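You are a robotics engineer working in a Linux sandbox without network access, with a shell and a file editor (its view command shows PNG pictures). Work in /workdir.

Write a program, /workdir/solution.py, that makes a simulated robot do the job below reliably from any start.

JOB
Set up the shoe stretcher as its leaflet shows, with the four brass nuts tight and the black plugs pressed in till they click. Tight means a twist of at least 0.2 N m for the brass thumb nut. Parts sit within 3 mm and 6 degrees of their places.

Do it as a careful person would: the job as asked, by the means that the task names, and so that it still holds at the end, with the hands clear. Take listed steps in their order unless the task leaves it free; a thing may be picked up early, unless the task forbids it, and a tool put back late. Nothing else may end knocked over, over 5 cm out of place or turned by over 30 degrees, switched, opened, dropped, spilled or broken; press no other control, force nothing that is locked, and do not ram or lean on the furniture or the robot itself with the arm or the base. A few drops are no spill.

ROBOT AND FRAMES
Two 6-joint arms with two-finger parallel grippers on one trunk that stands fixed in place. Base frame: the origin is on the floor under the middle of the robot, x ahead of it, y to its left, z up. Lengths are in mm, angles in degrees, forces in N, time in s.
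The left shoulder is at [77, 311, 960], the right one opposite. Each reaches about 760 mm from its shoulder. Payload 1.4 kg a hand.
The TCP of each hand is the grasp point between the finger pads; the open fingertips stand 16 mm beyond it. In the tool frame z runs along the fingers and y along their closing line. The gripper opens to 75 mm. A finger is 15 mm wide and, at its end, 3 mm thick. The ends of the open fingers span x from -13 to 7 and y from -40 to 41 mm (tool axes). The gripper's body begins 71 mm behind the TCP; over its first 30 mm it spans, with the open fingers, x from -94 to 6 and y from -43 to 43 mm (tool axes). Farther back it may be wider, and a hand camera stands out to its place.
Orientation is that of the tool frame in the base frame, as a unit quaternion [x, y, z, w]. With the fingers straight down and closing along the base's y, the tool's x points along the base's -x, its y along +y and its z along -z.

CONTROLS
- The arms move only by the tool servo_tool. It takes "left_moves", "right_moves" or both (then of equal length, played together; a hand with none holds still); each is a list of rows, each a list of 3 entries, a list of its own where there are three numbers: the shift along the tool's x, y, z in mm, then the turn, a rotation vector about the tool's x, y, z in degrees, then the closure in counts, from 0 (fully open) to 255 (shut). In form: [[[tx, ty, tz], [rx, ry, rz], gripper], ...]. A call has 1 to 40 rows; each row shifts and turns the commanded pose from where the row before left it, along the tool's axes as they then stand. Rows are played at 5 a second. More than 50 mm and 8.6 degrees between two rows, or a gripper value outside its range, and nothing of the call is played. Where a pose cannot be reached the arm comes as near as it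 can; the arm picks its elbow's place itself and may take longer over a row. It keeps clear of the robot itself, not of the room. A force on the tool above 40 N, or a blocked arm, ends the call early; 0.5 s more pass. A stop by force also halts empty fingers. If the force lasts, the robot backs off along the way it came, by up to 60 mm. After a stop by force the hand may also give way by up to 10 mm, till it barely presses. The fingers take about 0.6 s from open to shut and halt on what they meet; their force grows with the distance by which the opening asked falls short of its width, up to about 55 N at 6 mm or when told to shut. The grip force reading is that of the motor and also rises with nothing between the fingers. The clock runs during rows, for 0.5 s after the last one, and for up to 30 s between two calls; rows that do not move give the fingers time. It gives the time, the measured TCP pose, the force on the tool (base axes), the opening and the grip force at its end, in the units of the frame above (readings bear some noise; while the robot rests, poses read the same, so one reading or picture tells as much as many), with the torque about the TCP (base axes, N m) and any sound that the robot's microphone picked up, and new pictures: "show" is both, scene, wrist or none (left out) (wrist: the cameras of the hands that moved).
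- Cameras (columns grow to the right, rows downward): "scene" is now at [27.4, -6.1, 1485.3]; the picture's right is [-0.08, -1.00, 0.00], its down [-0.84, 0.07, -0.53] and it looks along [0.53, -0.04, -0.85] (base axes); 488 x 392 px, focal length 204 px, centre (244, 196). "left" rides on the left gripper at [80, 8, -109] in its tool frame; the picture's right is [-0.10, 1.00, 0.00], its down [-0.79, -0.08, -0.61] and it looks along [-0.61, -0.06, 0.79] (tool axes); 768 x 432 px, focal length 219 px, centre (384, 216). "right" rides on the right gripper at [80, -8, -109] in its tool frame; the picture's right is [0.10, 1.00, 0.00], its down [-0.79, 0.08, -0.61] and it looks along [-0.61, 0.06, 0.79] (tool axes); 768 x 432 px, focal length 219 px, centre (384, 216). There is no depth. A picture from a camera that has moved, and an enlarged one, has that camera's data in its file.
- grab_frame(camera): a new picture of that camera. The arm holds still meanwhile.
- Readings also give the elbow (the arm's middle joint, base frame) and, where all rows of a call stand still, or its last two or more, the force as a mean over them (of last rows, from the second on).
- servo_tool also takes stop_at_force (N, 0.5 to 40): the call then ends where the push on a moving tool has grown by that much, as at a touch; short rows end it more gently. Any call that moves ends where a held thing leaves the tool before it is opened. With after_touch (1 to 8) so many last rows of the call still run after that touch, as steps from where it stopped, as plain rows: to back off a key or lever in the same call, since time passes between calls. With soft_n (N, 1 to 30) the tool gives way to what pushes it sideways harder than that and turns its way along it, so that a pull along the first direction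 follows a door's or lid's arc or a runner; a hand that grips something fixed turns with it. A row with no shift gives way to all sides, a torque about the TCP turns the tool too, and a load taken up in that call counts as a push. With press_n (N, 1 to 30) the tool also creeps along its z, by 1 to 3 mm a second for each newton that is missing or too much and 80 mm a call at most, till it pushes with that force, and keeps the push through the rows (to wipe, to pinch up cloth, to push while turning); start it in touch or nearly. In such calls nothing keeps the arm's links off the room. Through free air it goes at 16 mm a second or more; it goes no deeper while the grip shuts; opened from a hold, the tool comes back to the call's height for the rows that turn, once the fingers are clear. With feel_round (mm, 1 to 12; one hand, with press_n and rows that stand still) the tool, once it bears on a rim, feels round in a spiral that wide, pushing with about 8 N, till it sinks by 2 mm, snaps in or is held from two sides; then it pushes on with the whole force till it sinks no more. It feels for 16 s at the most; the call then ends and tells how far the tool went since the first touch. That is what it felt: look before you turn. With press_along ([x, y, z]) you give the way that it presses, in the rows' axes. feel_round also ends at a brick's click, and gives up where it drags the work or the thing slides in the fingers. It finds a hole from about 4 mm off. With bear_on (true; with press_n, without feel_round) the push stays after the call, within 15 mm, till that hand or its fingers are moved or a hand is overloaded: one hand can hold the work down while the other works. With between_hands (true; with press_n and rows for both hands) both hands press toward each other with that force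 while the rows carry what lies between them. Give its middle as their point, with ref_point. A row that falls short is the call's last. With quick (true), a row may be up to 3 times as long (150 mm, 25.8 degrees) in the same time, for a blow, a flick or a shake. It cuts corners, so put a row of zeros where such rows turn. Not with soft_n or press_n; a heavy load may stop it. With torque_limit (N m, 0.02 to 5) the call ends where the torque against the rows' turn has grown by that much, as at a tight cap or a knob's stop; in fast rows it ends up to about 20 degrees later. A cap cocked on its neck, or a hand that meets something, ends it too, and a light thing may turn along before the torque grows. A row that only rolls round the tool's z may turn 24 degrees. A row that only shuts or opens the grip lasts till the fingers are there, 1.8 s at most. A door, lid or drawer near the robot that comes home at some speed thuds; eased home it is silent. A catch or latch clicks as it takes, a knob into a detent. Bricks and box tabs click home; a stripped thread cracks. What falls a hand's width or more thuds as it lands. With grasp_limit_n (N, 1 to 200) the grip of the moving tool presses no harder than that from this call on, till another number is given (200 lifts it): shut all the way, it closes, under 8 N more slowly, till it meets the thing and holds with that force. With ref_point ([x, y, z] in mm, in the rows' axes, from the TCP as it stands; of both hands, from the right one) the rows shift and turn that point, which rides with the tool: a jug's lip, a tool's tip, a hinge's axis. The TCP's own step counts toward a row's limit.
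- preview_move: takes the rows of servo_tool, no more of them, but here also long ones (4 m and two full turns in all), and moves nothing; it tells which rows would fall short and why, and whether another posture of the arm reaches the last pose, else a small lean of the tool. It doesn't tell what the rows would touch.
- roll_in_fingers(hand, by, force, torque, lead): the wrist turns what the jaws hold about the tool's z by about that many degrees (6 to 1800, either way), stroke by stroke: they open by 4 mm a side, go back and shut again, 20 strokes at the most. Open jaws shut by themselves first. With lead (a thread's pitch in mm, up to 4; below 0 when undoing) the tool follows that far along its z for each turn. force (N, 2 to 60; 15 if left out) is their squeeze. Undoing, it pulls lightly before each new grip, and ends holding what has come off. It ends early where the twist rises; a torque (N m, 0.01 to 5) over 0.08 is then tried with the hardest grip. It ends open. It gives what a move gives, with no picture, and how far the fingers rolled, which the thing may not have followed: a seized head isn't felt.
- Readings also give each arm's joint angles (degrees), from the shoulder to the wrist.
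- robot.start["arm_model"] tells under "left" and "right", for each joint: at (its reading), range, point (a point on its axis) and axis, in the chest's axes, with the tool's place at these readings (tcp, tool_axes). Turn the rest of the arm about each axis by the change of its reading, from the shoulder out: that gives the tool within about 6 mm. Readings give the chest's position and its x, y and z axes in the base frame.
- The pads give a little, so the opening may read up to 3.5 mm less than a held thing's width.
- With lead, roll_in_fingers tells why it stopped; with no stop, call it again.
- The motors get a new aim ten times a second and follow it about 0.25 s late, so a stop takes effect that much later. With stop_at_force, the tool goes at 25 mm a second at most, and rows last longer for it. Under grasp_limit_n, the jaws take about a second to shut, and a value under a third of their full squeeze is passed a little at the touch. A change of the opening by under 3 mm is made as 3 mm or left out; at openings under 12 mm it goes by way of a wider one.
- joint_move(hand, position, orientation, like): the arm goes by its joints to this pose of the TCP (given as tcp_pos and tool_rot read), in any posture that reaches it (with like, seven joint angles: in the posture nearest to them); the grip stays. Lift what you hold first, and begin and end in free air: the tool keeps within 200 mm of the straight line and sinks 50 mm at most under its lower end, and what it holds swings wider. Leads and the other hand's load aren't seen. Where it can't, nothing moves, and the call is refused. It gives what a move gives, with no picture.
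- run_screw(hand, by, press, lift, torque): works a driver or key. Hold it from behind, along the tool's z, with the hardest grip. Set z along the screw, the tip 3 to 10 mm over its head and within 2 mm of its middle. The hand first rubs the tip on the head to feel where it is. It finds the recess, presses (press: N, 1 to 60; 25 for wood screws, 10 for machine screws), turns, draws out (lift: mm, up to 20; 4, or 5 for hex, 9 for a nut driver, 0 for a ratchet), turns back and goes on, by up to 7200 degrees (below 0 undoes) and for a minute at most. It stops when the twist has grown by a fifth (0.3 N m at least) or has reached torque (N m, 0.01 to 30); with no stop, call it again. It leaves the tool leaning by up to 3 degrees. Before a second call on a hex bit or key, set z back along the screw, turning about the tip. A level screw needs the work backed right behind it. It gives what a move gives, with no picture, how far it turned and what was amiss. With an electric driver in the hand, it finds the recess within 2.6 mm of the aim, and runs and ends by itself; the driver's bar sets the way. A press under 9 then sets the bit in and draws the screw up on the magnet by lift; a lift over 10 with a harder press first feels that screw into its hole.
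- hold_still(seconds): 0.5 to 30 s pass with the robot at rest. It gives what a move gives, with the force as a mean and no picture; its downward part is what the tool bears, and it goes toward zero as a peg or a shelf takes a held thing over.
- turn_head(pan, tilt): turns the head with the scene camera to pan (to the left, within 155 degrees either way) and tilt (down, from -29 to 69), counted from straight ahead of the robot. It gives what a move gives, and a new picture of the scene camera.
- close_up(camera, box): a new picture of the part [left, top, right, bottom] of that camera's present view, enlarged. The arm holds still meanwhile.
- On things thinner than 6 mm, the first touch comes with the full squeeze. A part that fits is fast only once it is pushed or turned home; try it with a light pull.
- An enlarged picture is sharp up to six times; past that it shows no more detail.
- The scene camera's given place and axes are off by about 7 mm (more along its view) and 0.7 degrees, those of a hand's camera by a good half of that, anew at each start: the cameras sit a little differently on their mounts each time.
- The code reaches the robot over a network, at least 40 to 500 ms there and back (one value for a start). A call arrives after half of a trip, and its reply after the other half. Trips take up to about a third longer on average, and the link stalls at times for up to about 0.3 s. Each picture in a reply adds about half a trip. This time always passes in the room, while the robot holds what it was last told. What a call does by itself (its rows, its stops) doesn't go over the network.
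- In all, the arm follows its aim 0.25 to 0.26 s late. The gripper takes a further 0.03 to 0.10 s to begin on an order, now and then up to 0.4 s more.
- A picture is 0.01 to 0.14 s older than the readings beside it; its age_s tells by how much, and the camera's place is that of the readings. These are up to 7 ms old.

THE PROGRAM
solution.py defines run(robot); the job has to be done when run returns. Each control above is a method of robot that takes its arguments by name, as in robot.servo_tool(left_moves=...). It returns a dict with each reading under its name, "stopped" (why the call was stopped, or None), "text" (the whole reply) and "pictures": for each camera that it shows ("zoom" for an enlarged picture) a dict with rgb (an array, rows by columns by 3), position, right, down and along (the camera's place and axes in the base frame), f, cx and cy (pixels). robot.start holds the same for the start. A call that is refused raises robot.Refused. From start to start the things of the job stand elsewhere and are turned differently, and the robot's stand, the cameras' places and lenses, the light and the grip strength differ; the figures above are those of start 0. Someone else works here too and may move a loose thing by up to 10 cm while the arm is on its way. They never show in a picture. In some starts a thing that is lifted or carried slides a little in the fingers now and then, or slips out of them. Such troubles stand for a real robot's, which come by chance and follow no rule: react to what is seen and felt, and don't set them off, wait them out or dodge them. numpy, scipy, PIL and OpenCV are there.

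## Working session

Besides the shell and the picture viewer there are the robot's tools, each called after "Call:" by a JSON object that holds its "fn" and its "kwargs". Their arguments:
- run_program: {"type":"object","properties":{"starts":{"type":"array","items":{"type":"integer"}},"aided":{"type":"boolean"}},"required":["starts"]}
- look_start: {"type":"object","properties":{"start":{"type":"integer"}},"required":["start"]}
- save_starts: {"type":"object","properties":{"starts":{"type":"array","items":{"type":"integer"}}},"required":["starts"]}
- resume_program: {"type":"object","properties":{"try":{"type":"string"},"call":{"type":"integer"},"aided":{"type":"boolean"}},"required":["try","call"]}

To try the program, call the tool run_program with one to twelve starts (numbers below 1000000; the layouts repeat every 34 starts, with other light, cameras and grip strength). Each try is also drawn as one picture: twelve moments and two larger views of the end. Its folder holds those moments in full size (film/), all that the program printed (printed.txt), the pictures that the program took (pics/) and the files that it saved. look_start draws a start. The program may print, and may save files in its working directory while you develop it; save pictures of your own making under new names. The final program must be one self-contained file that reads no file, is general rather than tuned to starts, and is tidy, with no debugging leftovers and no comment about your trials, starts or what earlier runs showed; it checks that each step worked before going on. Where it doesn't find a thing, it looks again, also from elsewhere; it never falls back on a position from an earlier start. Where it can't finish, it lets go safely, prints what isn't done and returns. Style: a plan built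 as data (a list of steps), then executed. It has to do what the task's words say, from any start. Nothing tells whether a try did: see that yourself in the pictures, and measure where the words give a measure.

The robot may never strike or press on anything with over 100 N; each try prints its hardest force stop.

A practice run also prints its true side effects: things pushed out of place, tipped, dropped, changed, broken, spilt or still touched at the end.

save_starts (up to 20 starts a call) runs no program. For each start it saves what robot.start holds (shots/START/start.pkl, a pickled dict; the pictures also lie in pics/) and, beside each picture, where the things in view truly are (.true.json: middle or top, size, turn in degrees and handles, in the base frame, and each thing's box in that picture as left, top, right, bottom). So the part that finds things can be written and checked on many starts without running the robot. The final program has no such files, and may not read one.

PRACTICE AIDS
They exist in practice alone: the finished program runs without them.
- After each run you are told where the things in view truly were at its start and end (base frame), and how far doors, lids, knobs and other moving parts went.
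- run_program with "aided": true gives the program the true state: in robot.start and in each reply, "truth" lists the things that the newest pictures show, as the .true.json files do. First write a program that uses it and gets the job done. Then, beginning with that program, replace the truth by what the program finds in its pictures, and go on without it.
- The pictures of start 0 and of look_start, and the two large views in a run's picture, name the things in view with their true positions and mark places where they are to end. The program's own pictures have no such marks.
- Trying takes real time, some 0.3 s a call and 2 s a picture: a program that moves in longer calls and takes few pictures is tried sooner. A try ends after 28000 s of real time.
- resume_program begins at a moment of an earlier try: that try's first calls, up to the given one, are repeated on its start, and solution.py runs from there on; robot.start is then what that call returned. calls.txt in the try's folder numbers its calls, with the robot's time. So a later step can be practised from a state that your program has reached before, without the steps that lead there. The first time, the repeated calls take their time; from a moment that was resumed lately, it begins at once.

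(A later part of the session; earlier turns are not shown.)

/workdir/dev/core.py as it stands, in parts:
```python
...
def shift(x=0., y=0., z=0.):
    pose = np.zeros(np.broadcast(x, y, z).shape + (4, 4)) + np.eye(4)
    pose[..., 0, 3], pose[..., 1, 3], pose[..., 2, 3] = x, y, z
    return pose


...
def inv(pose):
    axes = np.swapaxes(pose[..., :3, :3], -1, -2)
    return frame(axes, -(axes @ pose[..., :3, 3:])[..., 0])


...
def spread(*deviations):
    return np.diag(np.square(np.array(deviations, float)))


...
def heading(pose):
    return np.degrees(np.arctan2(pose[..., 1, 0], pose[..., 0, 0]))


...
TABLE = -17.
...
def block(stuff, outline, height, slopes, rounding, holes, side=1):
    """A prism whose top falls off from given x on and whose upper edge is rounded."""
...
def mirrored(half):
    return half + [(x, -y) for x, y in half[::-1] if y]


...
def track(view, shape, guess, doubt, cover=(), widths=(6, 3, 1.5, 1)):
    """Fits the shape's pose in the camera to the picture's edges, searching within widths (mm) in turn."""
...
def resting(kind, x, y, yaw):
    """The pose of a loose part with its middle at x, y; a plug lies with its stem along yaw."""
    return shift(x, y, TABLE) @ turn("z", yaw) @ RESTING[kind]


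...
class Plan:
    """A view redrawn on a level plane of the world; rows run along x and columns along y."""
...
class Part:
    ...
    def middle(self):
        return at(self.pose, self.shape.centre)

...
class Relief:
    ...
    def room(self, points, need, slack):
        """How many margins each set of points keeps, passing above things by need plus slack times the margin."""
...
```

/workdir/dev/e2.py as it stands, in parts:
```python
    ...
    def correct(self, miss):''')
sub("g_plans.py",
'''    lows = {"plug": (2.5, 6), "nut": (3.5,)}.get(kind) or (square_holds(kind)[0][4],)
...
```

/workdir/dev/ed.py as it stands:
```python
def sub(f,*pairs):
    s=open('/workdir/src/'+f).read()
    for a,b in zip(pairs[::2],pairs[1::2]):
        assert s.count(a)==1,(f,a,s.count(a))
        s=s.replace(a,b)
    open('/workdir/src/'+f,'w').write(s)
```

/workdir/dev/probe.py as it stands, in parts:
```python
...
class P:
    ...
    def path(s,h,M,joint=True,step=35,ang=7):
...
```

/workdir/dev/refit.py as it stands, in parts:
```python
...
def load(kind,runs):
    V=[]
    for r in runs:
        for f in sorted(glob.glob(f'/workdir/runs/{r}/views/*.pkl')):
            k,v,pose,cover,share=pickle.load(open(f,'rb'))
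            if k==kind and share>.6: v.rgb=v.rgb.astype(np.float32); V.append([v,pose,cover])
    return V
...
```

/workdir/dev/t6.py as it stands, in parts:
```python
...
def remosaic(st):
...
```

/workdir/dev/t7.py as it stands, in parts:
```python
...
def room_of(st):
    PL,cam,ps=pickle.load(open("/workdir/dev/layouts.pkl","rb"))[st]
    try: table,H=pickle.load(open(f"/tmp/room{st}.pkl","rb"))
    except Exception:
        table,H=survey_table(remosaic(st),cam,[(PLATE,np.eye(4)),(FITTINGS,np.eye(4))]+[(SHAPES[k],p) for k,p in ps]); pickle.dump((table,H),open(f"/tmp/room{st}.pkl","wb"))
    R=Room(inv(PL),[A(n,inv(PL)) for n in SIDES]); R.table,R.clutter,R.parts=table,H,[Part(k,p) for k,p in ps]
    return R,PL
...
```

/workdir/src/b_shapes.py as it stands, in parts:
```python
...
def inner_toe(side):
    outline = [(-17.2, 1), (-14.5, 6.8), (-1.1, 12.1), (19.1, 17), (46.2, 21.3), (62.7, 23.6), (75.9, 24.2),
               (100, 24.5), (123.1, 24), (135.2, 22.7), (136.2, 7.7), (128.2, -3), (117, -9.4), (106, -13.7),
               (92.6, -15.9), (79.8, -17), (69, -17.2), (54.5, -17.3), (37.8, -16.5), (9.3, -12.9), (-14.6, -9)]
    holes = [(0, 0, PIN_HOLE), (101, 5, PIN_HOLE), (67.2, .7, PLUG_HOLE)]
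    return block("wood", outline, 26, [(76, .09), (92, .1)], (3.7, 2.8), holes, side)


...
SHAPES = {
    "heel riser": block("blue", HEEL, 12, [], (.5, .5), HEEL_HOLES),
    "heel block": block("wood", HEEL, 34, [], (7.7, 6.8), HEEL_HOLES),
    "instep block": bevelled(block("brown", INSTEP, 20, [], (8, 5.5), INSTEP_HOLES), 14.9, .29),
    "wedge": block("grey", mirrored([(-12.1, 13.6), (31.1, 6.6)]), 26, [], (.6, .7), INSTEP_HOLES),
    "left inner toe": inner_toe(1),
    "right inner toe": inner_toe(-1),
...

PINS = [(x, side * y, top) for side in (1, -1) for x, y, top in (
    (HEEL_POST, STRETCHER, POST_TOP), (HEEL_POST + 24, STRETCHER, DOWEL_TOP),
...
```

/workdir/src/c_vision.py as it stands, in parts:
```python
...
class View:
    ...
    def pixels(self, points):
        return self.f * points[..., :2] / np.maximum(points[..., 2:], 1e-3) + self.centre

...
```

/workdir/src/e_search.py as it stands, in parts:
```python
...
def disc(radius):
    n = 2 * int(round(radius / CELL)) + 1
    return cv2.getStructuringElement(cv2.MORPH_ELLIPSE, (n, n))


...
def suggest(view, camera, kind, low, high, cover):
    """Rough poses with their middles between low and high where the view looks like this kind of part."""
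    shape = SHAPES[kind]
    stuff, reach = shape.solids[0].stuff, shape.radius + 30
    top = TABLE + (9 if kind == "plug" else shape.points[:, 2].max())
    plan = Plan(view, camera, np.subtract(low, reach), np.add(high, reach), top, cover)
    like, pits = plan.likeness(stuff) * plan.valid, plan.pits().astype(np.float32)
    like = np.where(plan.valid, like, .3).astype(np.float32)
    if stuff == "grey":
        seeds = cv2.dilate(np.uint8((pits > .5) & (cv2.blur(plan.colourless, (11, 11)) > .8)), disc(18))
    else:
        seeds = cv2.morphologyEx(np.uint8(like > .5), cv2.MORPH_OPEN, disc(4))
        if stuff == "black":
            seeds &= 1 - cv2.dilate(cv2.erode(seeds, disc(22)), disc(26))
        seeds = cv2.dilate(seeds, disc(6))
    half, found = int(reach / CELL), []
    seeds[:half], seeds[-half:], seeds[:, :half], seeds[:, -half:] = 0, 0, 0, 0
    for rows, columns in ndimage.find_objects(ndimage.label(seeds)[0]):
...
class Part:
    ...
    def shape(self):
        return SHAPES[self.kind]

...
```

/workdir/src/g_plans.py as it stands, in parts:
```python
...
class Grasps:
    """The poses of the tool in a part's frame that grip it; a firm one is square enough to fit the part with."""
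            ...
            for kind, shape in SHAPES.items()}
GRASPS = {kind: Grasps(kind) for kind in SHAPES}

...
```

```bash
cd /workdir; cat src/z_plan.py; cat dev/lab.py; cat dev/t6.py dev/t7.py dev/t8.py dev/t9.py; cat dev/ed.py
```

```text
# ---------------------------------------------------------------- the job

Step = namedtuple("Step", "title action arguments")
BOTH = (("left", 1), ("right", -1))


def both(action, kind, x, y, z, title):
    """The same step for the left and the right stretcher."""
    return [Step(f"{title} ({side} stretcher)", action, (kind.format(side), shift(x, sign * y, z))) for side, sign in BOTH]


def in_turn(*lists):
    return [step for steps in zip(*lists) for step in steps]


BLOCKS = [*both("slide_on", "instep block", INSTEP_POST, STRETCHER, 26, "fit the instep block"),
          *both("slide_on", "heel block", HEEL_POST, STRETCHER, 12, "fit the heel block")]
PLAN = [
    Step("find the plate and the parts", "survey", ()),
    *(Step(f"calibrate the {side} hand", "calibrate", (side,)) for side, _ in BOTH),
    Step("look for hidden parts", "scan_front", (SHAPES,)),
    *both("slide_on", "heel riser", HEEL_POST, STRETCHER, 0, "fit the heel riser"),
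    *both("slide_on", "wedge", INSTEP_POST, STRETCHER, 0, "fit the spreader wedge"),
    *both("slide_on", "{} inner toe", *INNER_PIN, 0, "fit the inner toe half"),
    *both("slide_on", "{} outer toe", *OUTER_PIN, 0, "fit the outer toe half"),
    *(step for half, x, y in (("inner", 64.2, 39.7), ("outer", 56.3, 95)) for step in in_turn(
        both("plug_in", "plug", x, y, 26, f"stand a plug in the {half} toe half"),
        both("press_home", "plug", x, y, 26, f"press the {half} plug till it clicks"))),
    Step("move the nuts that the blocks would shut in", "make_room",
         ("nut", shift(HEEL_POST, STRETCHER, 53.5), [step.arguments for step in BLOCKS])),
    *BLOCKS,
    *(step for post, x in (("instep", INSTEP_POST), ("heel", HEEL_POST)) for step in in_turn(
        both("slide_on", "nut", x, STRETCHER, 53.5, f"slip a nut over the {post} post"),
        both("tighten", "nut", x, STRETCHER, 46, f"tighten the {post} nut"))),
]


class Job(Hands):
    """Carries out steps, and gets the hands free again when one goes wrong."""

    ATTEMPTS = 10

    def do(self, step):
        for _ in range(self.ATTEMPTS):
            try:
                getattr(self, step.action)(*step.arguments)
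                return True
            except (Trouble, self.link.robot.Refused) as trouble:
                print(f"{step.title}: {trouble}")
                note("TROUBLE", step.title, trouble)
                self.recover()
        return False

    def recover(self):
        """Lays down what is held and opens the fingers."""
        for _ in range(3):
            hold = self.hold
            if hold and hold.arm.gap < .5 * hold.width:
                hold.part.pose, self.hold = hold.pose(), None
                self.room.lose(hold.part)
            elif hold:
                try:
                    self.set_down()
                except (Trouble, self.link.robot.Refused) as trouble:
                    print(f"laying down the {hold.part.kind}: {trouble}")
        for arm in self.arms:
            if arm.grip == 255 and not self.hold:
                arm.set_grip(arm.gap + 12)

    def withdraw(self):
        for arm in self.arms:
            try:
                self.park(arm)
            except (Trouble, self.link.robot.Refused) as trouble:
                print(f"parking the {arm.name} arm: {trouble}")


def run(robot):
    job, steps = Job(robot), list(PLAN)
    while steps and job.do(steps[0]):
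        steps.pop(0)
    job.withdraw()
    print("Not done: " + "; ".join(step.title for step in steps) if steps else "The shoe stretcher is set up.")
"""dev harness: overlays, logs, checkpoints"""
import os
os.environ.setdefault("OMP_NUM_THREADS","1"); os.environ.setdefault("OPENBLAS_NUM_THREADS","1")
import core as K, numpy as np, cv2, pickle, copy, time, traceback
from core import *
np.set_printoptions(precision=1,suppress=True,linewidth=220)
N=[0]; LOG=[]; OV={"on":True}
def note(*w): print(N[0],*[("%.2f"%x if isinstance(x,float) else x) for x in w],file=open("notes.txt","a"))
K.note=note
_call=K.Link.call
KNOWN=("left_","right_","chest","head","right joints","left joints","text","stopped","pictures","clock","stops so far")
def call(s,control,**kw):
    r=_call(s,control,**kw); N[0]+=1
    LOG.append({k:v for k,v in r.items() if k!="pictures"}|dict(n=N[0],call=control,kw=kw,cmd={h:a.command.copy() for h,a in s.arms.items()},q={h:a.q for h,a in s.arms.items()}))
    if r.get("stopped"): note("   !",control,r["stopped"])
    x={k:v for k,v in r.items() if not k.startswith(KNOWN) and not(isinstance(v,str) and v=="" and (k=="taken" or "f, cx" in k))}
    if x: note("   +",x)
    return r
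K.Link.call=call
_track=K.track
def track(view,shape,guess,doubt,cover=(),*a,**k):
    f=_track(view,shape,guess,doubt,cover,*a,**k)
    kind=[k_ for k_,v in SHAPES.items() if v is shape]
    if kind and kind[0] in OV.get("dump",()) and view.size[0]<1000:
        os.makedirs("views",exist_ok=True); v=copy.copy(view); v.rgb=v.rgb.astype(np.float16); pickle.dump((kind[0],v,f.pose,cover[:1],f.share),open(f"views/{N[0]:04d}.pkl","wb"))
    if not OV["on"] or view.size[0]>1000: return f
    if OV.get("view") is not view: OV.update(view=view,im=np.uint8(np.clip(view.rgb[...,::-1]/255,0,1)**.7*255).copy(),n=N[0])
    im=OV["im"]
    for pose,col in ((guess,(0,0,255)),(f.pose,(0,255,0))):
        for u in view.pixels(at(pose,visible_edges(view,shape,pose,cover)[1])).round().astype(int): im[u[1]:u[1]+(2 if col[1] else 1),u[0]:u[0]+(2 if col[1] else 1)]=col
    os.makedirs("ov",exist_ok=True); cv2.putText(im,str(OV["n"]),(3,16),0,.6,(255,0,255),2); cv2.imwrite(f"ov/{OV['n']:04d}.jpg",im,[1,88]); return f
K.track=track
def save(): pickle.dump(LOG,open("log.pkl","wb"))
def keep(name,job,extra=None):
    for l in job.link.lenses.values(): l.rgb=None
    r=job.link.robot; job.link.robot=None; os.makedirs("ck",exist_ok=True); pickle.dump((job,extra,N[0]),open(f"ck/{name}.pkl","wb")); job.link.robot=r; note("CHECKPOINT",name)
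def back(path,robot):
    job,extra,N[0]=pickle.load(open("/workdir/runs/"+path+".pkl","rb")); job.link.robot=robot; return job,extra
def txt():
    r=LOG[-1]; note("     TEXT",[l for l in r["text"].split("\n") if l.split(":")[0] not in r])
def go(robot,ck=None,first=0,last=99):
    """run the plan from a checkpoint, keeping one after every step"""
    try:
        if ck:
            J,i=back(ck,robot); J.__class__=Job; first=first or i+1
        else: J=Job(robot)
        for i,step in list(enumerate(PLAN))[first:last+1]:
            t=time.process_time(); ok=J.do(step); note("STEP",i,step.title,ok,"clock %.0f cpu %.0f"%(max([l.get("clock",0) for l in LOG[-9:]]+[0]),time.process_time()-t))
            if not ok: print("FAILED",i,step.title); break
            keep(f"s{i}",J,i)
        else: print("DONE")
        J.withdraw()
    except Exception: traceback.print_exc(file=__import__("sys").stdout)
    save()
from t3 import *
import json
def remosaic(st):
    d=glob.glob(f"/workdir/runs/02[567]_start{st}")[0]; w=pickle.load(open(d+"/survey.pkl","rb")); fs=sorted(glob.glob(d+"/pics/*zoom.png"))
    sc=[f for f in sorted(glob.glob(d+"/pics/*scene.png")) if f<fs[0]][-1]; J=json.load(open(sc[:-4]+".json")); full=cv2.imread(sc)[...,::-1]
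    for f in fs:
        j=json.load(open(f[:-4]+".json")); im=np.ascontiguousarray(cv2.imread(f)[...,::-1]); z=j["f"]/J["f"]; k=w["f"]/j["f"]
        x,y=round(J["cx"]-j["cx"]/z),round(J["cy"]-j["cy"]/z); same=full[y:y+round(im.shape[0]/z),x:x+round(im.shape[1]/z)]
        move=[[k,0,w["cx"]-.5-k*(j["cx"]-.5)],[0,k,w["cy"]-.5-k*(j["cy"]-.5)]]
        cv2.warpAffine(cv2.convertScaleAbs(im,alpha=same.mean()/im.mean()),np.array(move),w["rgb"].shape[1::-1],w["rgb"],1,cv2.BORDER_TRANSPARENT)
    return View(w)
if __name__=="__main__":
    O=pickle.load(open("/workdir/dev/layouts.pkl","rb")); ims=[]
    for st in map(int,sys.argv[1:]):
        PL,cam,ps=O[st]; v=remosaic(st); table,H=survey_table(v,cam,[(PLATE,np.eye(4)),(FITTINGS,np.eye(4))]+[(SHAPES[k],p) for k,p in ps])
        im=np.uint8(np.clip(Plan(v,cam,*AREA,TABLE).rgb[...,::-1],0,255)).copy(); im[~table]//=2
        c=cv2.applyColorMap(np.uint8(np.clip((H-TABLE)*1.5,0,255)),cv2.COLORMAP_JET); im[H>TABLE]=(im[H>TABLE]*.4+.6*c[H>TABLE]); im=im[::-1,::-1].copy()[10:380]; cv2.putText(im,str(st),(3,20),0,.7,(255,0,255),2); ims.append(im)
    cv2.imwrite("/workdir/v/m.png",np.vstack([np.hstack(ims[i:i+3]) for i in range(0,len(ims),3)]))
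from t6 import *
class A:
    def __init__(s,n,B): s.name=n; s.sign=SIDES[n]; s.calibration=Calibration(s.sign,B); s.q=PARKED
    shoulder=Arm.shoulder
def room_of(st):
    PL,cam,ps=pickle.load(open("/workdir/dev/layouts.pkl","rb"))[st]
    try: table,H=pickle.load(open(f"/tmp/room{st}.pkl","rb"))
    except Exception:
        table,H=survey_table(remosaic(st),cam,[(PLATE,np.eye(4)),(FITTINGS,np.eye(4))]+[(SHAPES[k],p) for k,p in ps]); pickle.dump((table,H),open(f"/tmp/room{st}.pkl","wb"))
    R=Room(inv(PL),[A(n,inv(PL)) for n in SIDES]); R.table,R.clutter,R.parts=table,H,[Part(k,p) for k,p in ps]
    return R,PL
if __name__=="__main__":
  for st in map(int,sys.argv[1:]):
    room,PL=room_of(st); t=time.time(); out=[]
    PL2=[s.arguments for s in PLAN if s.action in ("slide_on","plug_in")]
    for i,(kind,S) in enumerate(PL2):
        ps=sorted([p for p in room.parts if p.kind==kind and not p.fitted],key=lambda p:p.pose[1,3]); ys=sorted(s[1,3] for k,s in PL2[i:] if k==kind)
        if kind=="instep block" and S[1,3]>0:
            for n in room.loose("nut"):
                a=grip_costs(room,room.relief(n),n).min(); b=grip_costs(room,room.relief(n,[(SHAPES[k],q) for k,q in [s.arguments for s in BLOCKS]]),n).min()
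                if b>a+3: out.append("<nut %.0f->%.0f>"%(a,b)); n.pose=room.stops(room.relief(n),"nut")[0]
        if not ps: continue
        p=ps[min(ys.index(S[1,3]),len(ps)-1)]; r=Route(room,room.relief(p),p,S)
        x,y,yaw=spot(kind,p.pose); b=at(PL,(x,y,0))
        if r.cost>11: out.append("%s:%.0f@%d,%d,%d"%("".join(w[0] for w in kind.split()[-2:]),r.cost,*b[:2],yaw))
        if r.cost>13+4*(kind=="plug"):
            d=Drag(room,room.relief(p),p); out.append("[drag %.0f"%d.cost)
            if np.isfinite(d.cost):
                p.pose=shift(*d.way)@p.pose; out.append("%s %s tilt %.0f q%s then %.0f]"%(d.arm.name,d.way[:2].round(),180-lean(d.tool),d.arm.calibration.joints(d.tool).round(),Route(room,room.relief(p),p,S).cost))
        p.pose,p.fitted=S,True
    print(st,"%.0fs"%(time.time()-t),*out)
from t7 import *
np.set_printoptions(precision=1,suppress=True,linewidth=200)
def setup(st,tx):
    room,PL=room_of(st)
    p=min(room.parts,key=lambda p:np.linalg.norm(at(PL,p.middle())[:2]-tx))
    for kind,S in [s.arguments for s in PLAN if s.action in ("slide_on","plug_in")]:
        if kind==p.kind: break
        ps=sorted(room.loose(kind),key=lambda p:-p.pose[1,3]); ps[0].pose,ps[0].fitted=S,True
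    return room,PL,p,S
if __name__=="__main__":
    room,PL,p,S=setup(1,(789,-377)); rel=room.relief(p); G=GRASPS["plug"]; arm=room.arms[1]
    d=Drag.__new__(Drag); ways=d.free_ways(room,rel,p); tools=d.contacts(p)
    first=assess(arm,rel,tools,-3.,25)[0]; easy=tools[np.isfinite(first)]; print(len(easy))
    for w in ways:
        ends=shift(*w)@p.pose
        c=best_spin(arm,rel,"plug",ends[None],G.pose,G.width)[0][0]+G.cost
        cost=assess(arm,rel,shift(*np.linspace(0*w,w,9).T)[:,None]@easy,-3.,25)[0].max(0)
        print(w[:2],"take %.1f  cheap %.1f path %.1f"%(c.min(),c[G.cost<.5].min(),cost.min()),np.isfinite(cost).sum())
from t7 import *
ims=[]
for st,tx in ((1,(789,-377)),(6,(262,109)),(7,(205,-22))):
    room,PL=room_of(st)
    p=min(room.parts,key=lambda p:np.linalg.norm(at(PL,p.middle())[:2]-tx))
    rel=room.relief()
    H=np.clip((rel.heights/10+17)*4,0,255).astype(np.uint8); im=cv2.applyColorMap(H,cv2.COLORMAP_TURBO)
    T=cv2.resize(np.uint8(room.table),None,fx=2,fy=2,interpolation=0); im[(T==0)&(H==0)]=128
    c=(p.middle()[:2]-AREA[0]).astype(int); im=cv2.copyMakeBorder(im,200,200,200,200,0)[c[0]:c[0]+400,c[1]:c[1]+400].copy(); cv2.circle(im,(200,200),20,(255,255,255))
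    ims.append(im[::-1,::-1])
cv2.imwrite("../v/t9.png",np.hstack(ims))
def sub(f,*pairs):
    s=open('/workdir/src/'+f).read()
    for a,b in zip(pairs[::2],pairs[1::2]):
        assert s.count(a)==1,(f,a,s.count(a))
        s=s.replace(a,b)
    open('/workdir/src/'+f,'w').write(s)
```

```bash
cd /workdir/dev; python3 - <<'E'
from t7 import *
st=3
O=pickle.load(open("/workdir/dev/layouts.pkl","rb")); PL,cam,ps=O[st]
v=remosaic(st); room,PL=room_of(st)
im=np.uint8(np.clip(Plan(v,cam,*AREA,TABLE).rgb[...,::-1],0,255)).copy()
H=room.clutter
c=cv2.applyColorMap(np.uint8(np.clip((H-TABLE)*1.5,0,255)),cv2.COLORMAP_JET); im2=im.copy(); im2[~room.table]//=2; im2[H>TABLE]=(im2[H>TABLE]*.4+.6*c[H>TABLE])
cv2.imwrite("/workdir/v/m.png",np.hstack([im[::-1,::-1],im2[::-1,::-1]]))
for k,p in ps: print(k,at(PL,Part(k,p).middle()).round())
E
```

```text
heel riser [ 267. -193.  746.]
heel riser [200. 176. 746.]
heel block [ 245. -293.  757.]
heel block [310. 243. 757.]
instep block [ 405. -390.  750.]
instep block [393. 370. 750.]
wedge [200. 284. 753.]
wedge [ 196. -370.  753.]
left inner toe [440. 148. 753.]
right inner toe [ 448. -208.  753.]
left outer toe [461. 231. 753.]
right outer toe [ 445. -274.  753.]
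plug [591. 431. 749.]
plug [278. 401. 749.]
plug [ 641. -336.  749.]
plug [ 388. -327.  749.]
nut [498. 299. 747.]
nut [ 561. -157.  747.]
nut [199. -70. 747.]
```

View /workdir/v/m.png

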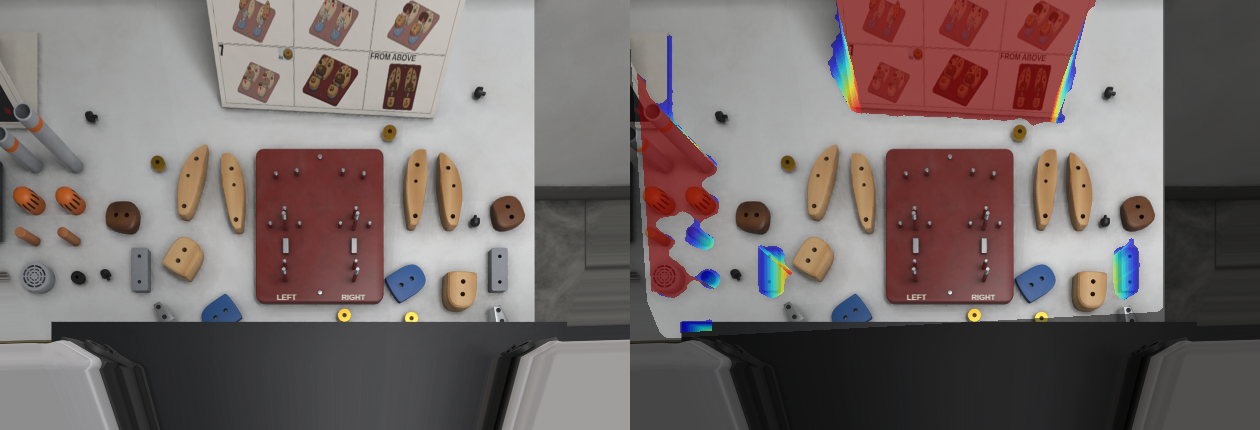

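```bash
cd /workdir; python3 - <<'E'
import json,glob,collections
names=collections.Counter()
for st in range(20):
    for f in glob.glob(f"shots/{st}/pics/*scene*.true.json"):
        j=json.load(open(f))
        T=j if isinstance(j,list) else j.get("things",j)
        if st==3: print(json.dumps(j)[:2500])
        for t in T:
            try: names[(t["name"],tuple(t.get("size",())))]+=1
            except Exception as e: pass
print(names)
E
ls runs | tail -20
```

```text
{"time_s": 0.0, "things": [{"name": "left outer toe half", "centre": [462.0, 230.0, 753.0], "size": [46.0, 146.0, 26.0], "yaw": -97.0, "tilt": 0, "foot_top_z": [740.0, 766.0], "box": [187, 155, 205, 181]}, {"name": "left inner toe half", "centre": [440.0, 148.0, 753.0], "size": [43.0, 153.0, 26.0], "yaw": -88.0, "tilt": 0, "foot_top_z": [740.0, 766.0], "box": [210, 155, 219, 187]}, {"name": "spreader wedge", "centre": [201.0, 284.0, 753.0], "size": [27.0, 43.0, 26.0], "yaw": -59.0, "tilt": 0, "foot_top_z": [740.0, 766.0], "box": [167, 216, 177, 226]}, {"name": "instep block", "centre": [393.0, 369.0, 750.0], "size": [58.0, 64.0, 20.0], "yaw": -4.0, "tilt": 0, "foot_top_z": [740.0, 760.0], "box": [153, 171, 169, 185]}, {"name": "heel riser", "centre": [201.0, 176.0, 746.0], "size": [58.0, 72.0, 12.0], "yaw": -146.0, "tilt": 0, "foot_top_z": [740.0, 752.0], "box": [190, 214, 211, 227]}, {"name": "heel block", "centre": [310.0, 243.0, 757.0], "size": [58.0, 72.0, 34.0], "yaw": 59.0, "tilt": 0, "foot_top_z": [740.0, 774.0], "box": [175, 187, 196, 207]}, {"name": "right outer toe half", "centre": [443.0, -274.0, 753.0], "size": [46.0, 146.0, 26.0], "yaw": -92.0, "tilt": 0, "foot_top_z": [740.0, 766.0], "box": [306, 159, 319, 191]}, {"name": "right inner toe half", "centre": [448.0, -208.0, 753.0], "size":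 [43.0, 153.0, 26.0], "yaw": -90.0, "tilt": 0, "foot_top_z": [740.0, 766.0], "box": [294, 181, 301, 190]}, {"name": "spreader wedge", "centre": [194.0, -368.0, 753.0], "size": [27.0, 43.0, 26.0], "yaw": -72.0, "tilt": 0, "foot_top_z": [740.0, 766.0], "box": [338, 227, 349, 235]}, {"name": "instep block", "centre": [403.0, -389.0, 750.0], "size": [58.0, 64.0, 20.0], "yaw": -74.0, "tilt": 0, "foot_top_z": [740.0, 760.0], "box": [333, 177, 350, 192]}, {"name": "heel riser", "centre": [267.0, -192.0, 746.0], "size": [58.0, 72.0, 12.0], "yaw": 31.0, "tilt": 0, "foot_top_z": [740.0, 752.0], "box": [284, 205, 305, 223]}, {"name": "heel block", "centre": [245.0, -292.0, 757.0], "size": [58.0, 72.0, 34.0], "yaw": -92.0, "tilt": 0, "foot_top_z": [740.0, 774.0], "box": [313, 209, 331, 229]}, {"name": "pressure plug", "centre": [279.0, 400.0, 749.0], "size": [18.0, 18.0, 22.0], "yaw": 119.0, "tilt": 90, "foot_top_z": [738.0, 759.0]}, {"name": "pressure plug", "centre": [591.0, 429.0, 749.0], "size": [18.0, 18.0, 22.0], "yaw": 96.0, "tilt": 90, "foot_top_z": [740.0, 758.0]}, {"name": "brass thumb nut", "centre": [199.0, -69.0, 747.0], "size": [27.0, 27.0, 14.0], "yaw": 143.
Counter({('spreader wedge', (27.0, 43.0, 26.0)): 40, ('instep block', (58.0, 64.0, 20.0)): 40, ('heel riser', (58.0, 72.0, 12.0)): 40, ('heel block', (58.0, 72.0, 34.0)): 40, ('pressure plug', (18.0, 18.0, 22.0)): 40, ('brass thumb nut', (27.0, 27.0, 14.0)): 40, ('left outer toe half', (46.0, 146.0, 26.0)): 20, ('left inner toe half', (43.0, 153.0, 26.0)): 20, ('right outer toe half', (46.0, 146.0, 26.0)): 20, ('right inner toe half', (43.0, 153.0, 26.0)): 20})
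045_start16
046_start16
047_start16
048_start16
049_start0
049_start10
049_start11
049_start2
049_start4
049_start5
049_start8
049_start9
050_start1
050_start12
050_start13
050_start14
050_start15
050_start3
050_start6
050_start7
```

```bash
cd /workdir/dev; python3 - <<'E'
from t7 import *
O=pickle.load(open("/workdir/dev/layouts.pkl","rb"))
ims=[]
for st,pts in ((3,[(295,-368),(295,335)]),):
    PL,cam,ps=O[st]; v=remosaic(st)
    for p in pts:
        u=v.pixels(at(inv(cam)@inv(PL),(p[0],p[1],750))).astype(int)
        im=np.uint8(np.clip(v.rgb[...,::-1],0,255))[u[1]-90:u[1]+90,u[0]-90:u[0]+90]
        ims.append(cv2.resize(im,None,fx=3,fy=3,interpolation=cv2.INTER_CUBIC))
cv2.imwrite("/workdir/v/m.png",np.hstack(ims))
E
python3 t6.py 0 1 2 4 5 6 7 8 9 10 11 12 >/dev/null; cp /workdir/v/m.png /workdir/v/m2.png; python3 - <<'E'
import sys; sys.path.insert(0,"/workdir/dev")
from t7 import *
O=pickle.load(open("/workdir/dev/layouts.pkl","rb"))
ims=[]
for st,pts in ((3,[(295,-368),(295,335)]),):
    PL,cam,ps=O[st]; v=remosaic(st)
    for p in pts:
        u=v.pixels(at(inv(cam)@inv(PL),(p[0],p[1],750))).astype(int)
        im=np.uint8(np.clip(v.rgb[...,::-1],0,255))[u[1]-90:u[1]+90,u[0]-90:u[0]+90]
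        ims.append(cv2.resize(im,None,fx=3,fy=3,interpolation=cv2.INTER_CUBIC))
cv2.imwrite("/workdir/v/m.png",np.hstack(ims))
E
```

```text
(no output)
```

View /workdir/v/m.png

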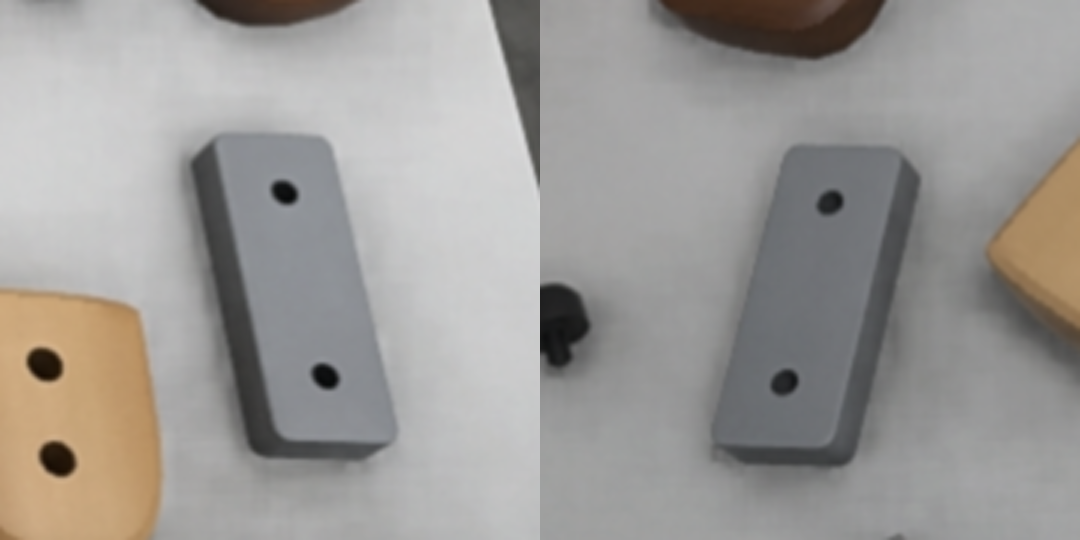

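View /workdir/v/m2.png

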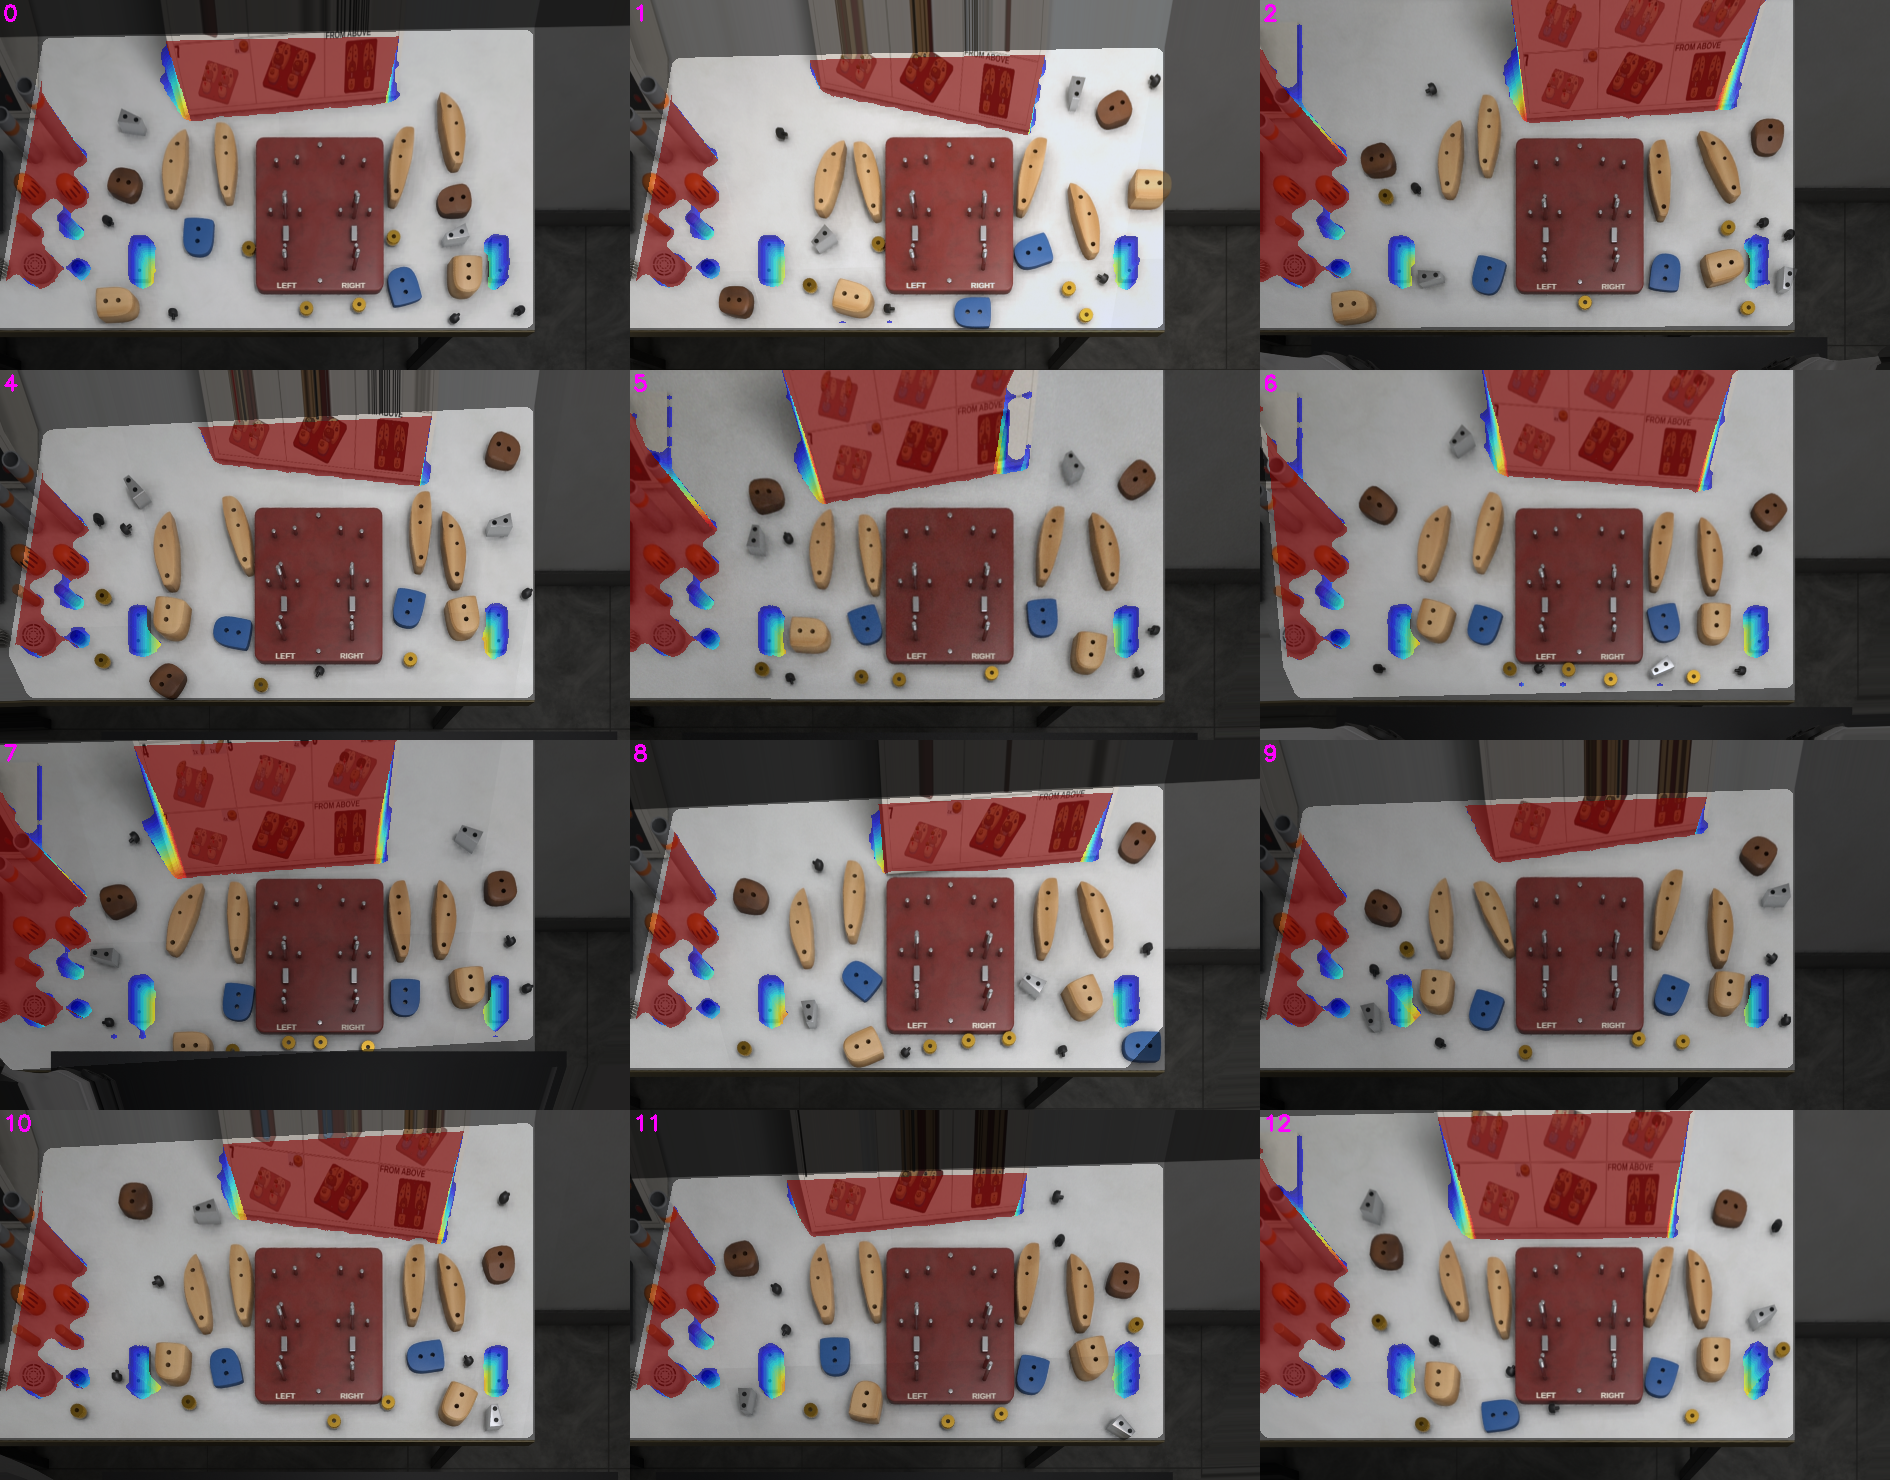

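```bash
cd /workdir/dev; cat > t12.py <<'E'
from t7 import *
import core as K
from scipy.optimize import minimize
O=pickle.load(open("/workdir/dev/layouts.pkl","rb"))
def bar(L,W,H,S,r=4,hr=3.6):
    half=[(-L/2,W/2-r),(-L/2+.3*r,W/2-.3*r),(-L/2+r,W/2),(L/2-r,W/2),(L/2-.3*r,W/2-.3*r),(L/2,W/2-r)]
    return block("grey",mirrored(half),H,[],(.6,.7),[(-S/2,0,hr),(S/2,0,hr)])
V=[]
for st in (3,1,8,11,12):
    PL,cam,ps=O[st]; v=remosaic(st)
    for y in (352,-352):
        V.append((v,cam,shift(-88,y,TABLE)))
def score(p,show=False):
    sh=bar(*p); t=0; out=[]
    for i,(v,cam,g) in enumerate(V):
        f=track(v,sh,inv(cam)@g,spread(8,8,.3,.2,.2,5),(),(12,8,5,3,1.5,1) if show else (3,1.5,1))
        if show: V[i]=(v,cam,resting("nut",*(cam@f.pose)[:2,3],heading(cam@f.pose)))
        t+=f.share+.3*f.holes; out.append((round(f.share,2),round(f.holes,2),(cam@f.pose)[:3,3].round(1)))
    if show: print(*out,sep="\n")
    return t/len(V)
p=np.array([80,30,16,48.]); score(p,True)
for it in range(3):
    for k in range(4):
        c=[(score(p+d*np.eye(4)[k]),d) for d in (np.arange(-4,4.1,1) if it==0 else np.arange(-1,1.1,.5))]
        p[k]+=max(c)[1]; print(k,p,max(c))
    score(p,True)
E
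python3 t12.py 2>&1 | tail -50
```

```text
(np.float64(0.4), np.float64(0.66), array([-85.1, 352. , -16.9]))
(np.float64(0.47), np.float64(0.51), array([ -86.3, -353.2,  -16.9]))
(np.float64(0.36), np.float64(0.44), array([-84.8, 351.9, -16.9]))
(np.float64(0.39), np.float64(0.6), array([ -86. , -351.9,  -16.9]))
(np.float64(0.51), np.float64(0.45), array([-83.2, 352. , -16.9]))
(np.float64(0.47), np.float64(0.6), array([ -86.8, -352. ,  -16.9]))
(np.float64(0.42), np.float64(0.62), array([-85.8, 352. , -16.9]))
(np.float64(0.5), np.float64(0.56), array([ -86.4, -352.6,  -16.9]))
0 [84. 30. 16. 48.] (np.float64(0.789700048025724), np.float64(4.0))
1 [84. 32. 16. 48.] (np.float64(1.134254215253065), np.float64(2.0))
2 [84. 32. 17. 48.] (np.float64(1.1353002788434763), np.float64(1.0))
3 [84. 32. 17. 50.] (np.float64(1.2646164959883213), np.float64(2.0))
(np.float64(1.0), np.float64(1.0), array([-85., 353., -17.]))
(np.float64(1.0), np.float64(1.0), array([ -85.3, -352.3,  -17.1]))
(np.float64(0.99), np.float64(1.0), array([-85.2, 352.8, -17.1]))
(np.float64(1.0), np.float64(1.0), array([ -85.4, -352.4,  -17.1]))
(np.float64(0.8), np.float64(1.0), array([-85.1, 352.9, -17. ]))
(np.float64(1.0), np.float64(1.0), array([ -85.5, -352.5,  -17.2]))
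(np.float64(0.86), np.float64(1.0), array([-85.2, 352.9, -17. ]))
(np.float64(1.0), np.float64(1.0), array([ -85.3, -352.5,  -17.2]))
(np.float64(1.0), np.float64(1.0), array([-85.3, 352.7, -17.1]))
(np.float64(1.0), np.float64(1.0), array([ -85.4, -352.6,  -17.1]))
0 [84.5 32.  17.  50. ] (np.float64(1.267179341647244), np.float64(0.5))
1 [84.5 32.  17.  50. ] (np.float64(1.267179341647244), np.float64(0.0))
2 [84.5 32.  17.  50. ] (np.float64(1.267179341647244), np.float64(0.0))
3 [84.5 32.  17.  50. ] (np.float64(1.267179341647244), np.float64(0.0))
(np.float64(0.99), np.float64(1.0), array([-85. , 353. , -17.1]))
(np.float64(1.0), np.float64(1.0), array([ -85.3, -352.4,  -17.2]))
(np.float64(1.0), np.float64(1.0), array([-85.3, 352.8, -17.1]))
(np.float64(1.0), np.float64(1.0), array([ -85.4, -352.5,  -17.2]))
(np.float64(0.82), np.float64(1.0), array([-85.2, 352.9, -17.1]))
(np.float64(1.0), np.float64(1.0), array([ -85.6, -352.5,  -17.2]))
(np.float64(0.86), np.float64(1.0), array([-85.2, 352.9, -17.1]))
(np.float64(1.0), np.float64(1.0), array([ -85.4, -352.5,  -17.2]))
(np.float64(1.0), np.float64(1.0), array([-85.3, 352.7, -17.1]))
(np.float64(1.0), np.float64(1.0), array([ -85.4, -352.6,  -17.1]))
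0 [84.5 32.  17.  50. ] (np.float64(1.266770724240642), np.float64(0.0))
1 [84.5 31.5 17.  50. ] (np.float64(1.267396381341729), np.float64(-0.5))
2 [84.5 31.5 17.  50. ] (np.float64(1.267396381341729), np.float64(0.0))
3 [84.5 31.5 17.  50. ] (np.float64(1.267396381341729), np.float64(0.0))
(np.float64(0.99), np.float64(1.0), array([-85. , 352.9, -17. ]))
(np.float64(1.0), np.float64(1.0), array([ -85.3, -352.3,  -17.1]))
(np.float64(1.0), np.float64(1.0), array([-85.3, 352.7, -17. ]))
(np.float64(1.0), np.float64(1.0), array([ -85.5, -352.4,  -17.1]))
(np.float64(0.82), np.float64(1.0), array([-85.2, 352.7, -17. ]))
(np.float64(1.0), np.float64(1.0), array([ -85.6, -352.5,  -17.1]))
(np.float64(0.87), np.float64(1.0), array([-85.2, 352.8, -17. ]))
(np.float64(1.0), np.float64(1.0), array([ -85.4, -352.5,  -17.1]))
(np.float64(1.0), np.float64(1.0), array([-85.4, 352.6, -17. ]))
(np.float64(1.0), np.float64(1.0), array([ -85.4, -352.5,  -17. ]))
```

```bash
cd /workdir/dev; cat t3.py; cat > e3.py <<'E'
from ed import sub
sub("b_shapes.py",'''    "left inner toe": inner_toe(1),''','''    "spare bar": block("grey", mirrored([(-17.3, 12), (-16.1, 14.8), (-13.3, 16), (63.3, 16), (66.1, 14.8), (67.3, 12)]),
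                       17, [], (.6, .7), [(0, 0, 3.6), (50, 0, 3.6)]),
    "left inner toe": inner_toe(1),''',
'''PINS = [(x, side''','''NEEDED = [kind for kind in SHAPES if kind != "spare bar"]

PINS = [(x, side''')
sub("e_search.py",'''> .8)), disc(18))''','''> .8)),
                           disc(5.5 + np.abs(shape.holes[:, 0] - shape.centre[0]).max()))''')
sub("g_plans.py",'''GRASPS = {kind: Grasps(kind) for kind in SHAPES}''','''GRASPS = {kind: Grasps(kind) for kind in NEEDED}''')
sub("z_plan.py",'''"scan_front", (SHAPES,))''','''"scan_front", (NEEDED,))''')
E
python3 e3.py; cd ..; python3 build.py
```

```text
import sys; sys.path.insert(0,"/workdir/dev")
from core import *
import pickle,glob,time
np.set_printoptions(precision=2,suppress=True,linewidth=200)
T=pickle.load(open("/workdir/dev/truth.pkl","rb"))
NAME={"spreader wedge":"wedge","pressure plug":"plug","brass thumb nut":"nut"}
def survey(st): return View(pickle.load(open(glob.glob(f"/workdir/runs/02[567]_start{st}/survey.pkl")[0],"rb")))
if __name__=="__main__":
  for st in map(int,sys.argv[1:]):
    t=time.time(); v=survey(st); P=find_plate(v); cam=inv(P); PL=v.given@P; PL=shift(*PL[:2,3],757)@turn("z",heading(PL))
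    parts=find_parts(v,cam,SHAPES,(-260,-520),(300,520)); out=f"{st} {time.time()-t:.0f}s plate {PL[:2,3].round()} "
    good=[];bad=[]
    for k in SHAPES:
        ps=[p for p in parts if p.kind==k]; good+=ps[:STOCK[k]]; bad+=ps[STOCK[k]:]
        if len(ps)<STOCK[k]: out+=f" MISSING {k}"
    E=[]
    for n,c,yaw in T[st]:
        k=NAME.get(n,n.replace(" half","")); ps=[p for p in good if p.kind==k]
        d=[at(PL,p.middle())[:2]-c[:2] for p in ps]
        if not d or min(map(np.linalg.norm,d))>30: out+=f" LOST {k}{c[:2]}"; continue
        i=np.argmin(list(map(np.linalg.norm,d))); dy=wrap(spot(k,ps[i].pose)[2]+heading(PL)-yaw-90); E.append(d[i])
        if k not in("nut","plug") and abs(dy)>4: out+=f" YAW {k} {dy:.0f}"
    E=np.array(E); out+=f" off {E.mean(0).round(1)} max {np.abs(E-E.mean(0)).max():.1f}"
    print(out); print("    worst",[(p.kind,round(float(p.merit),2)) for p in sorted(good,key=lambda p:p.merit)[:3]]); print("    false",[(p.kind,round(float(p.merit),2),p.middle()[:2].round()) for p in sorted(bad,key=lambda p:-p.merit)[:2]])
    im=np.uint8(np.clip(v.rgb[...,::-1],0,255)).copy()
    for ps,col in ((good,(0,255,0)),(bad,(0,0,255))):
        for p in ps:
            M=P@p.pose
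            for u in v.pixels(at(M,visible_edges(v,p.shape,M,())[1])).round().astype(int): im[u[1]:u[1]+2,u[0]:u[0]+2]=col
    cv2.imwrite(f"/workdir/v/det{st}.jpg",im)
```

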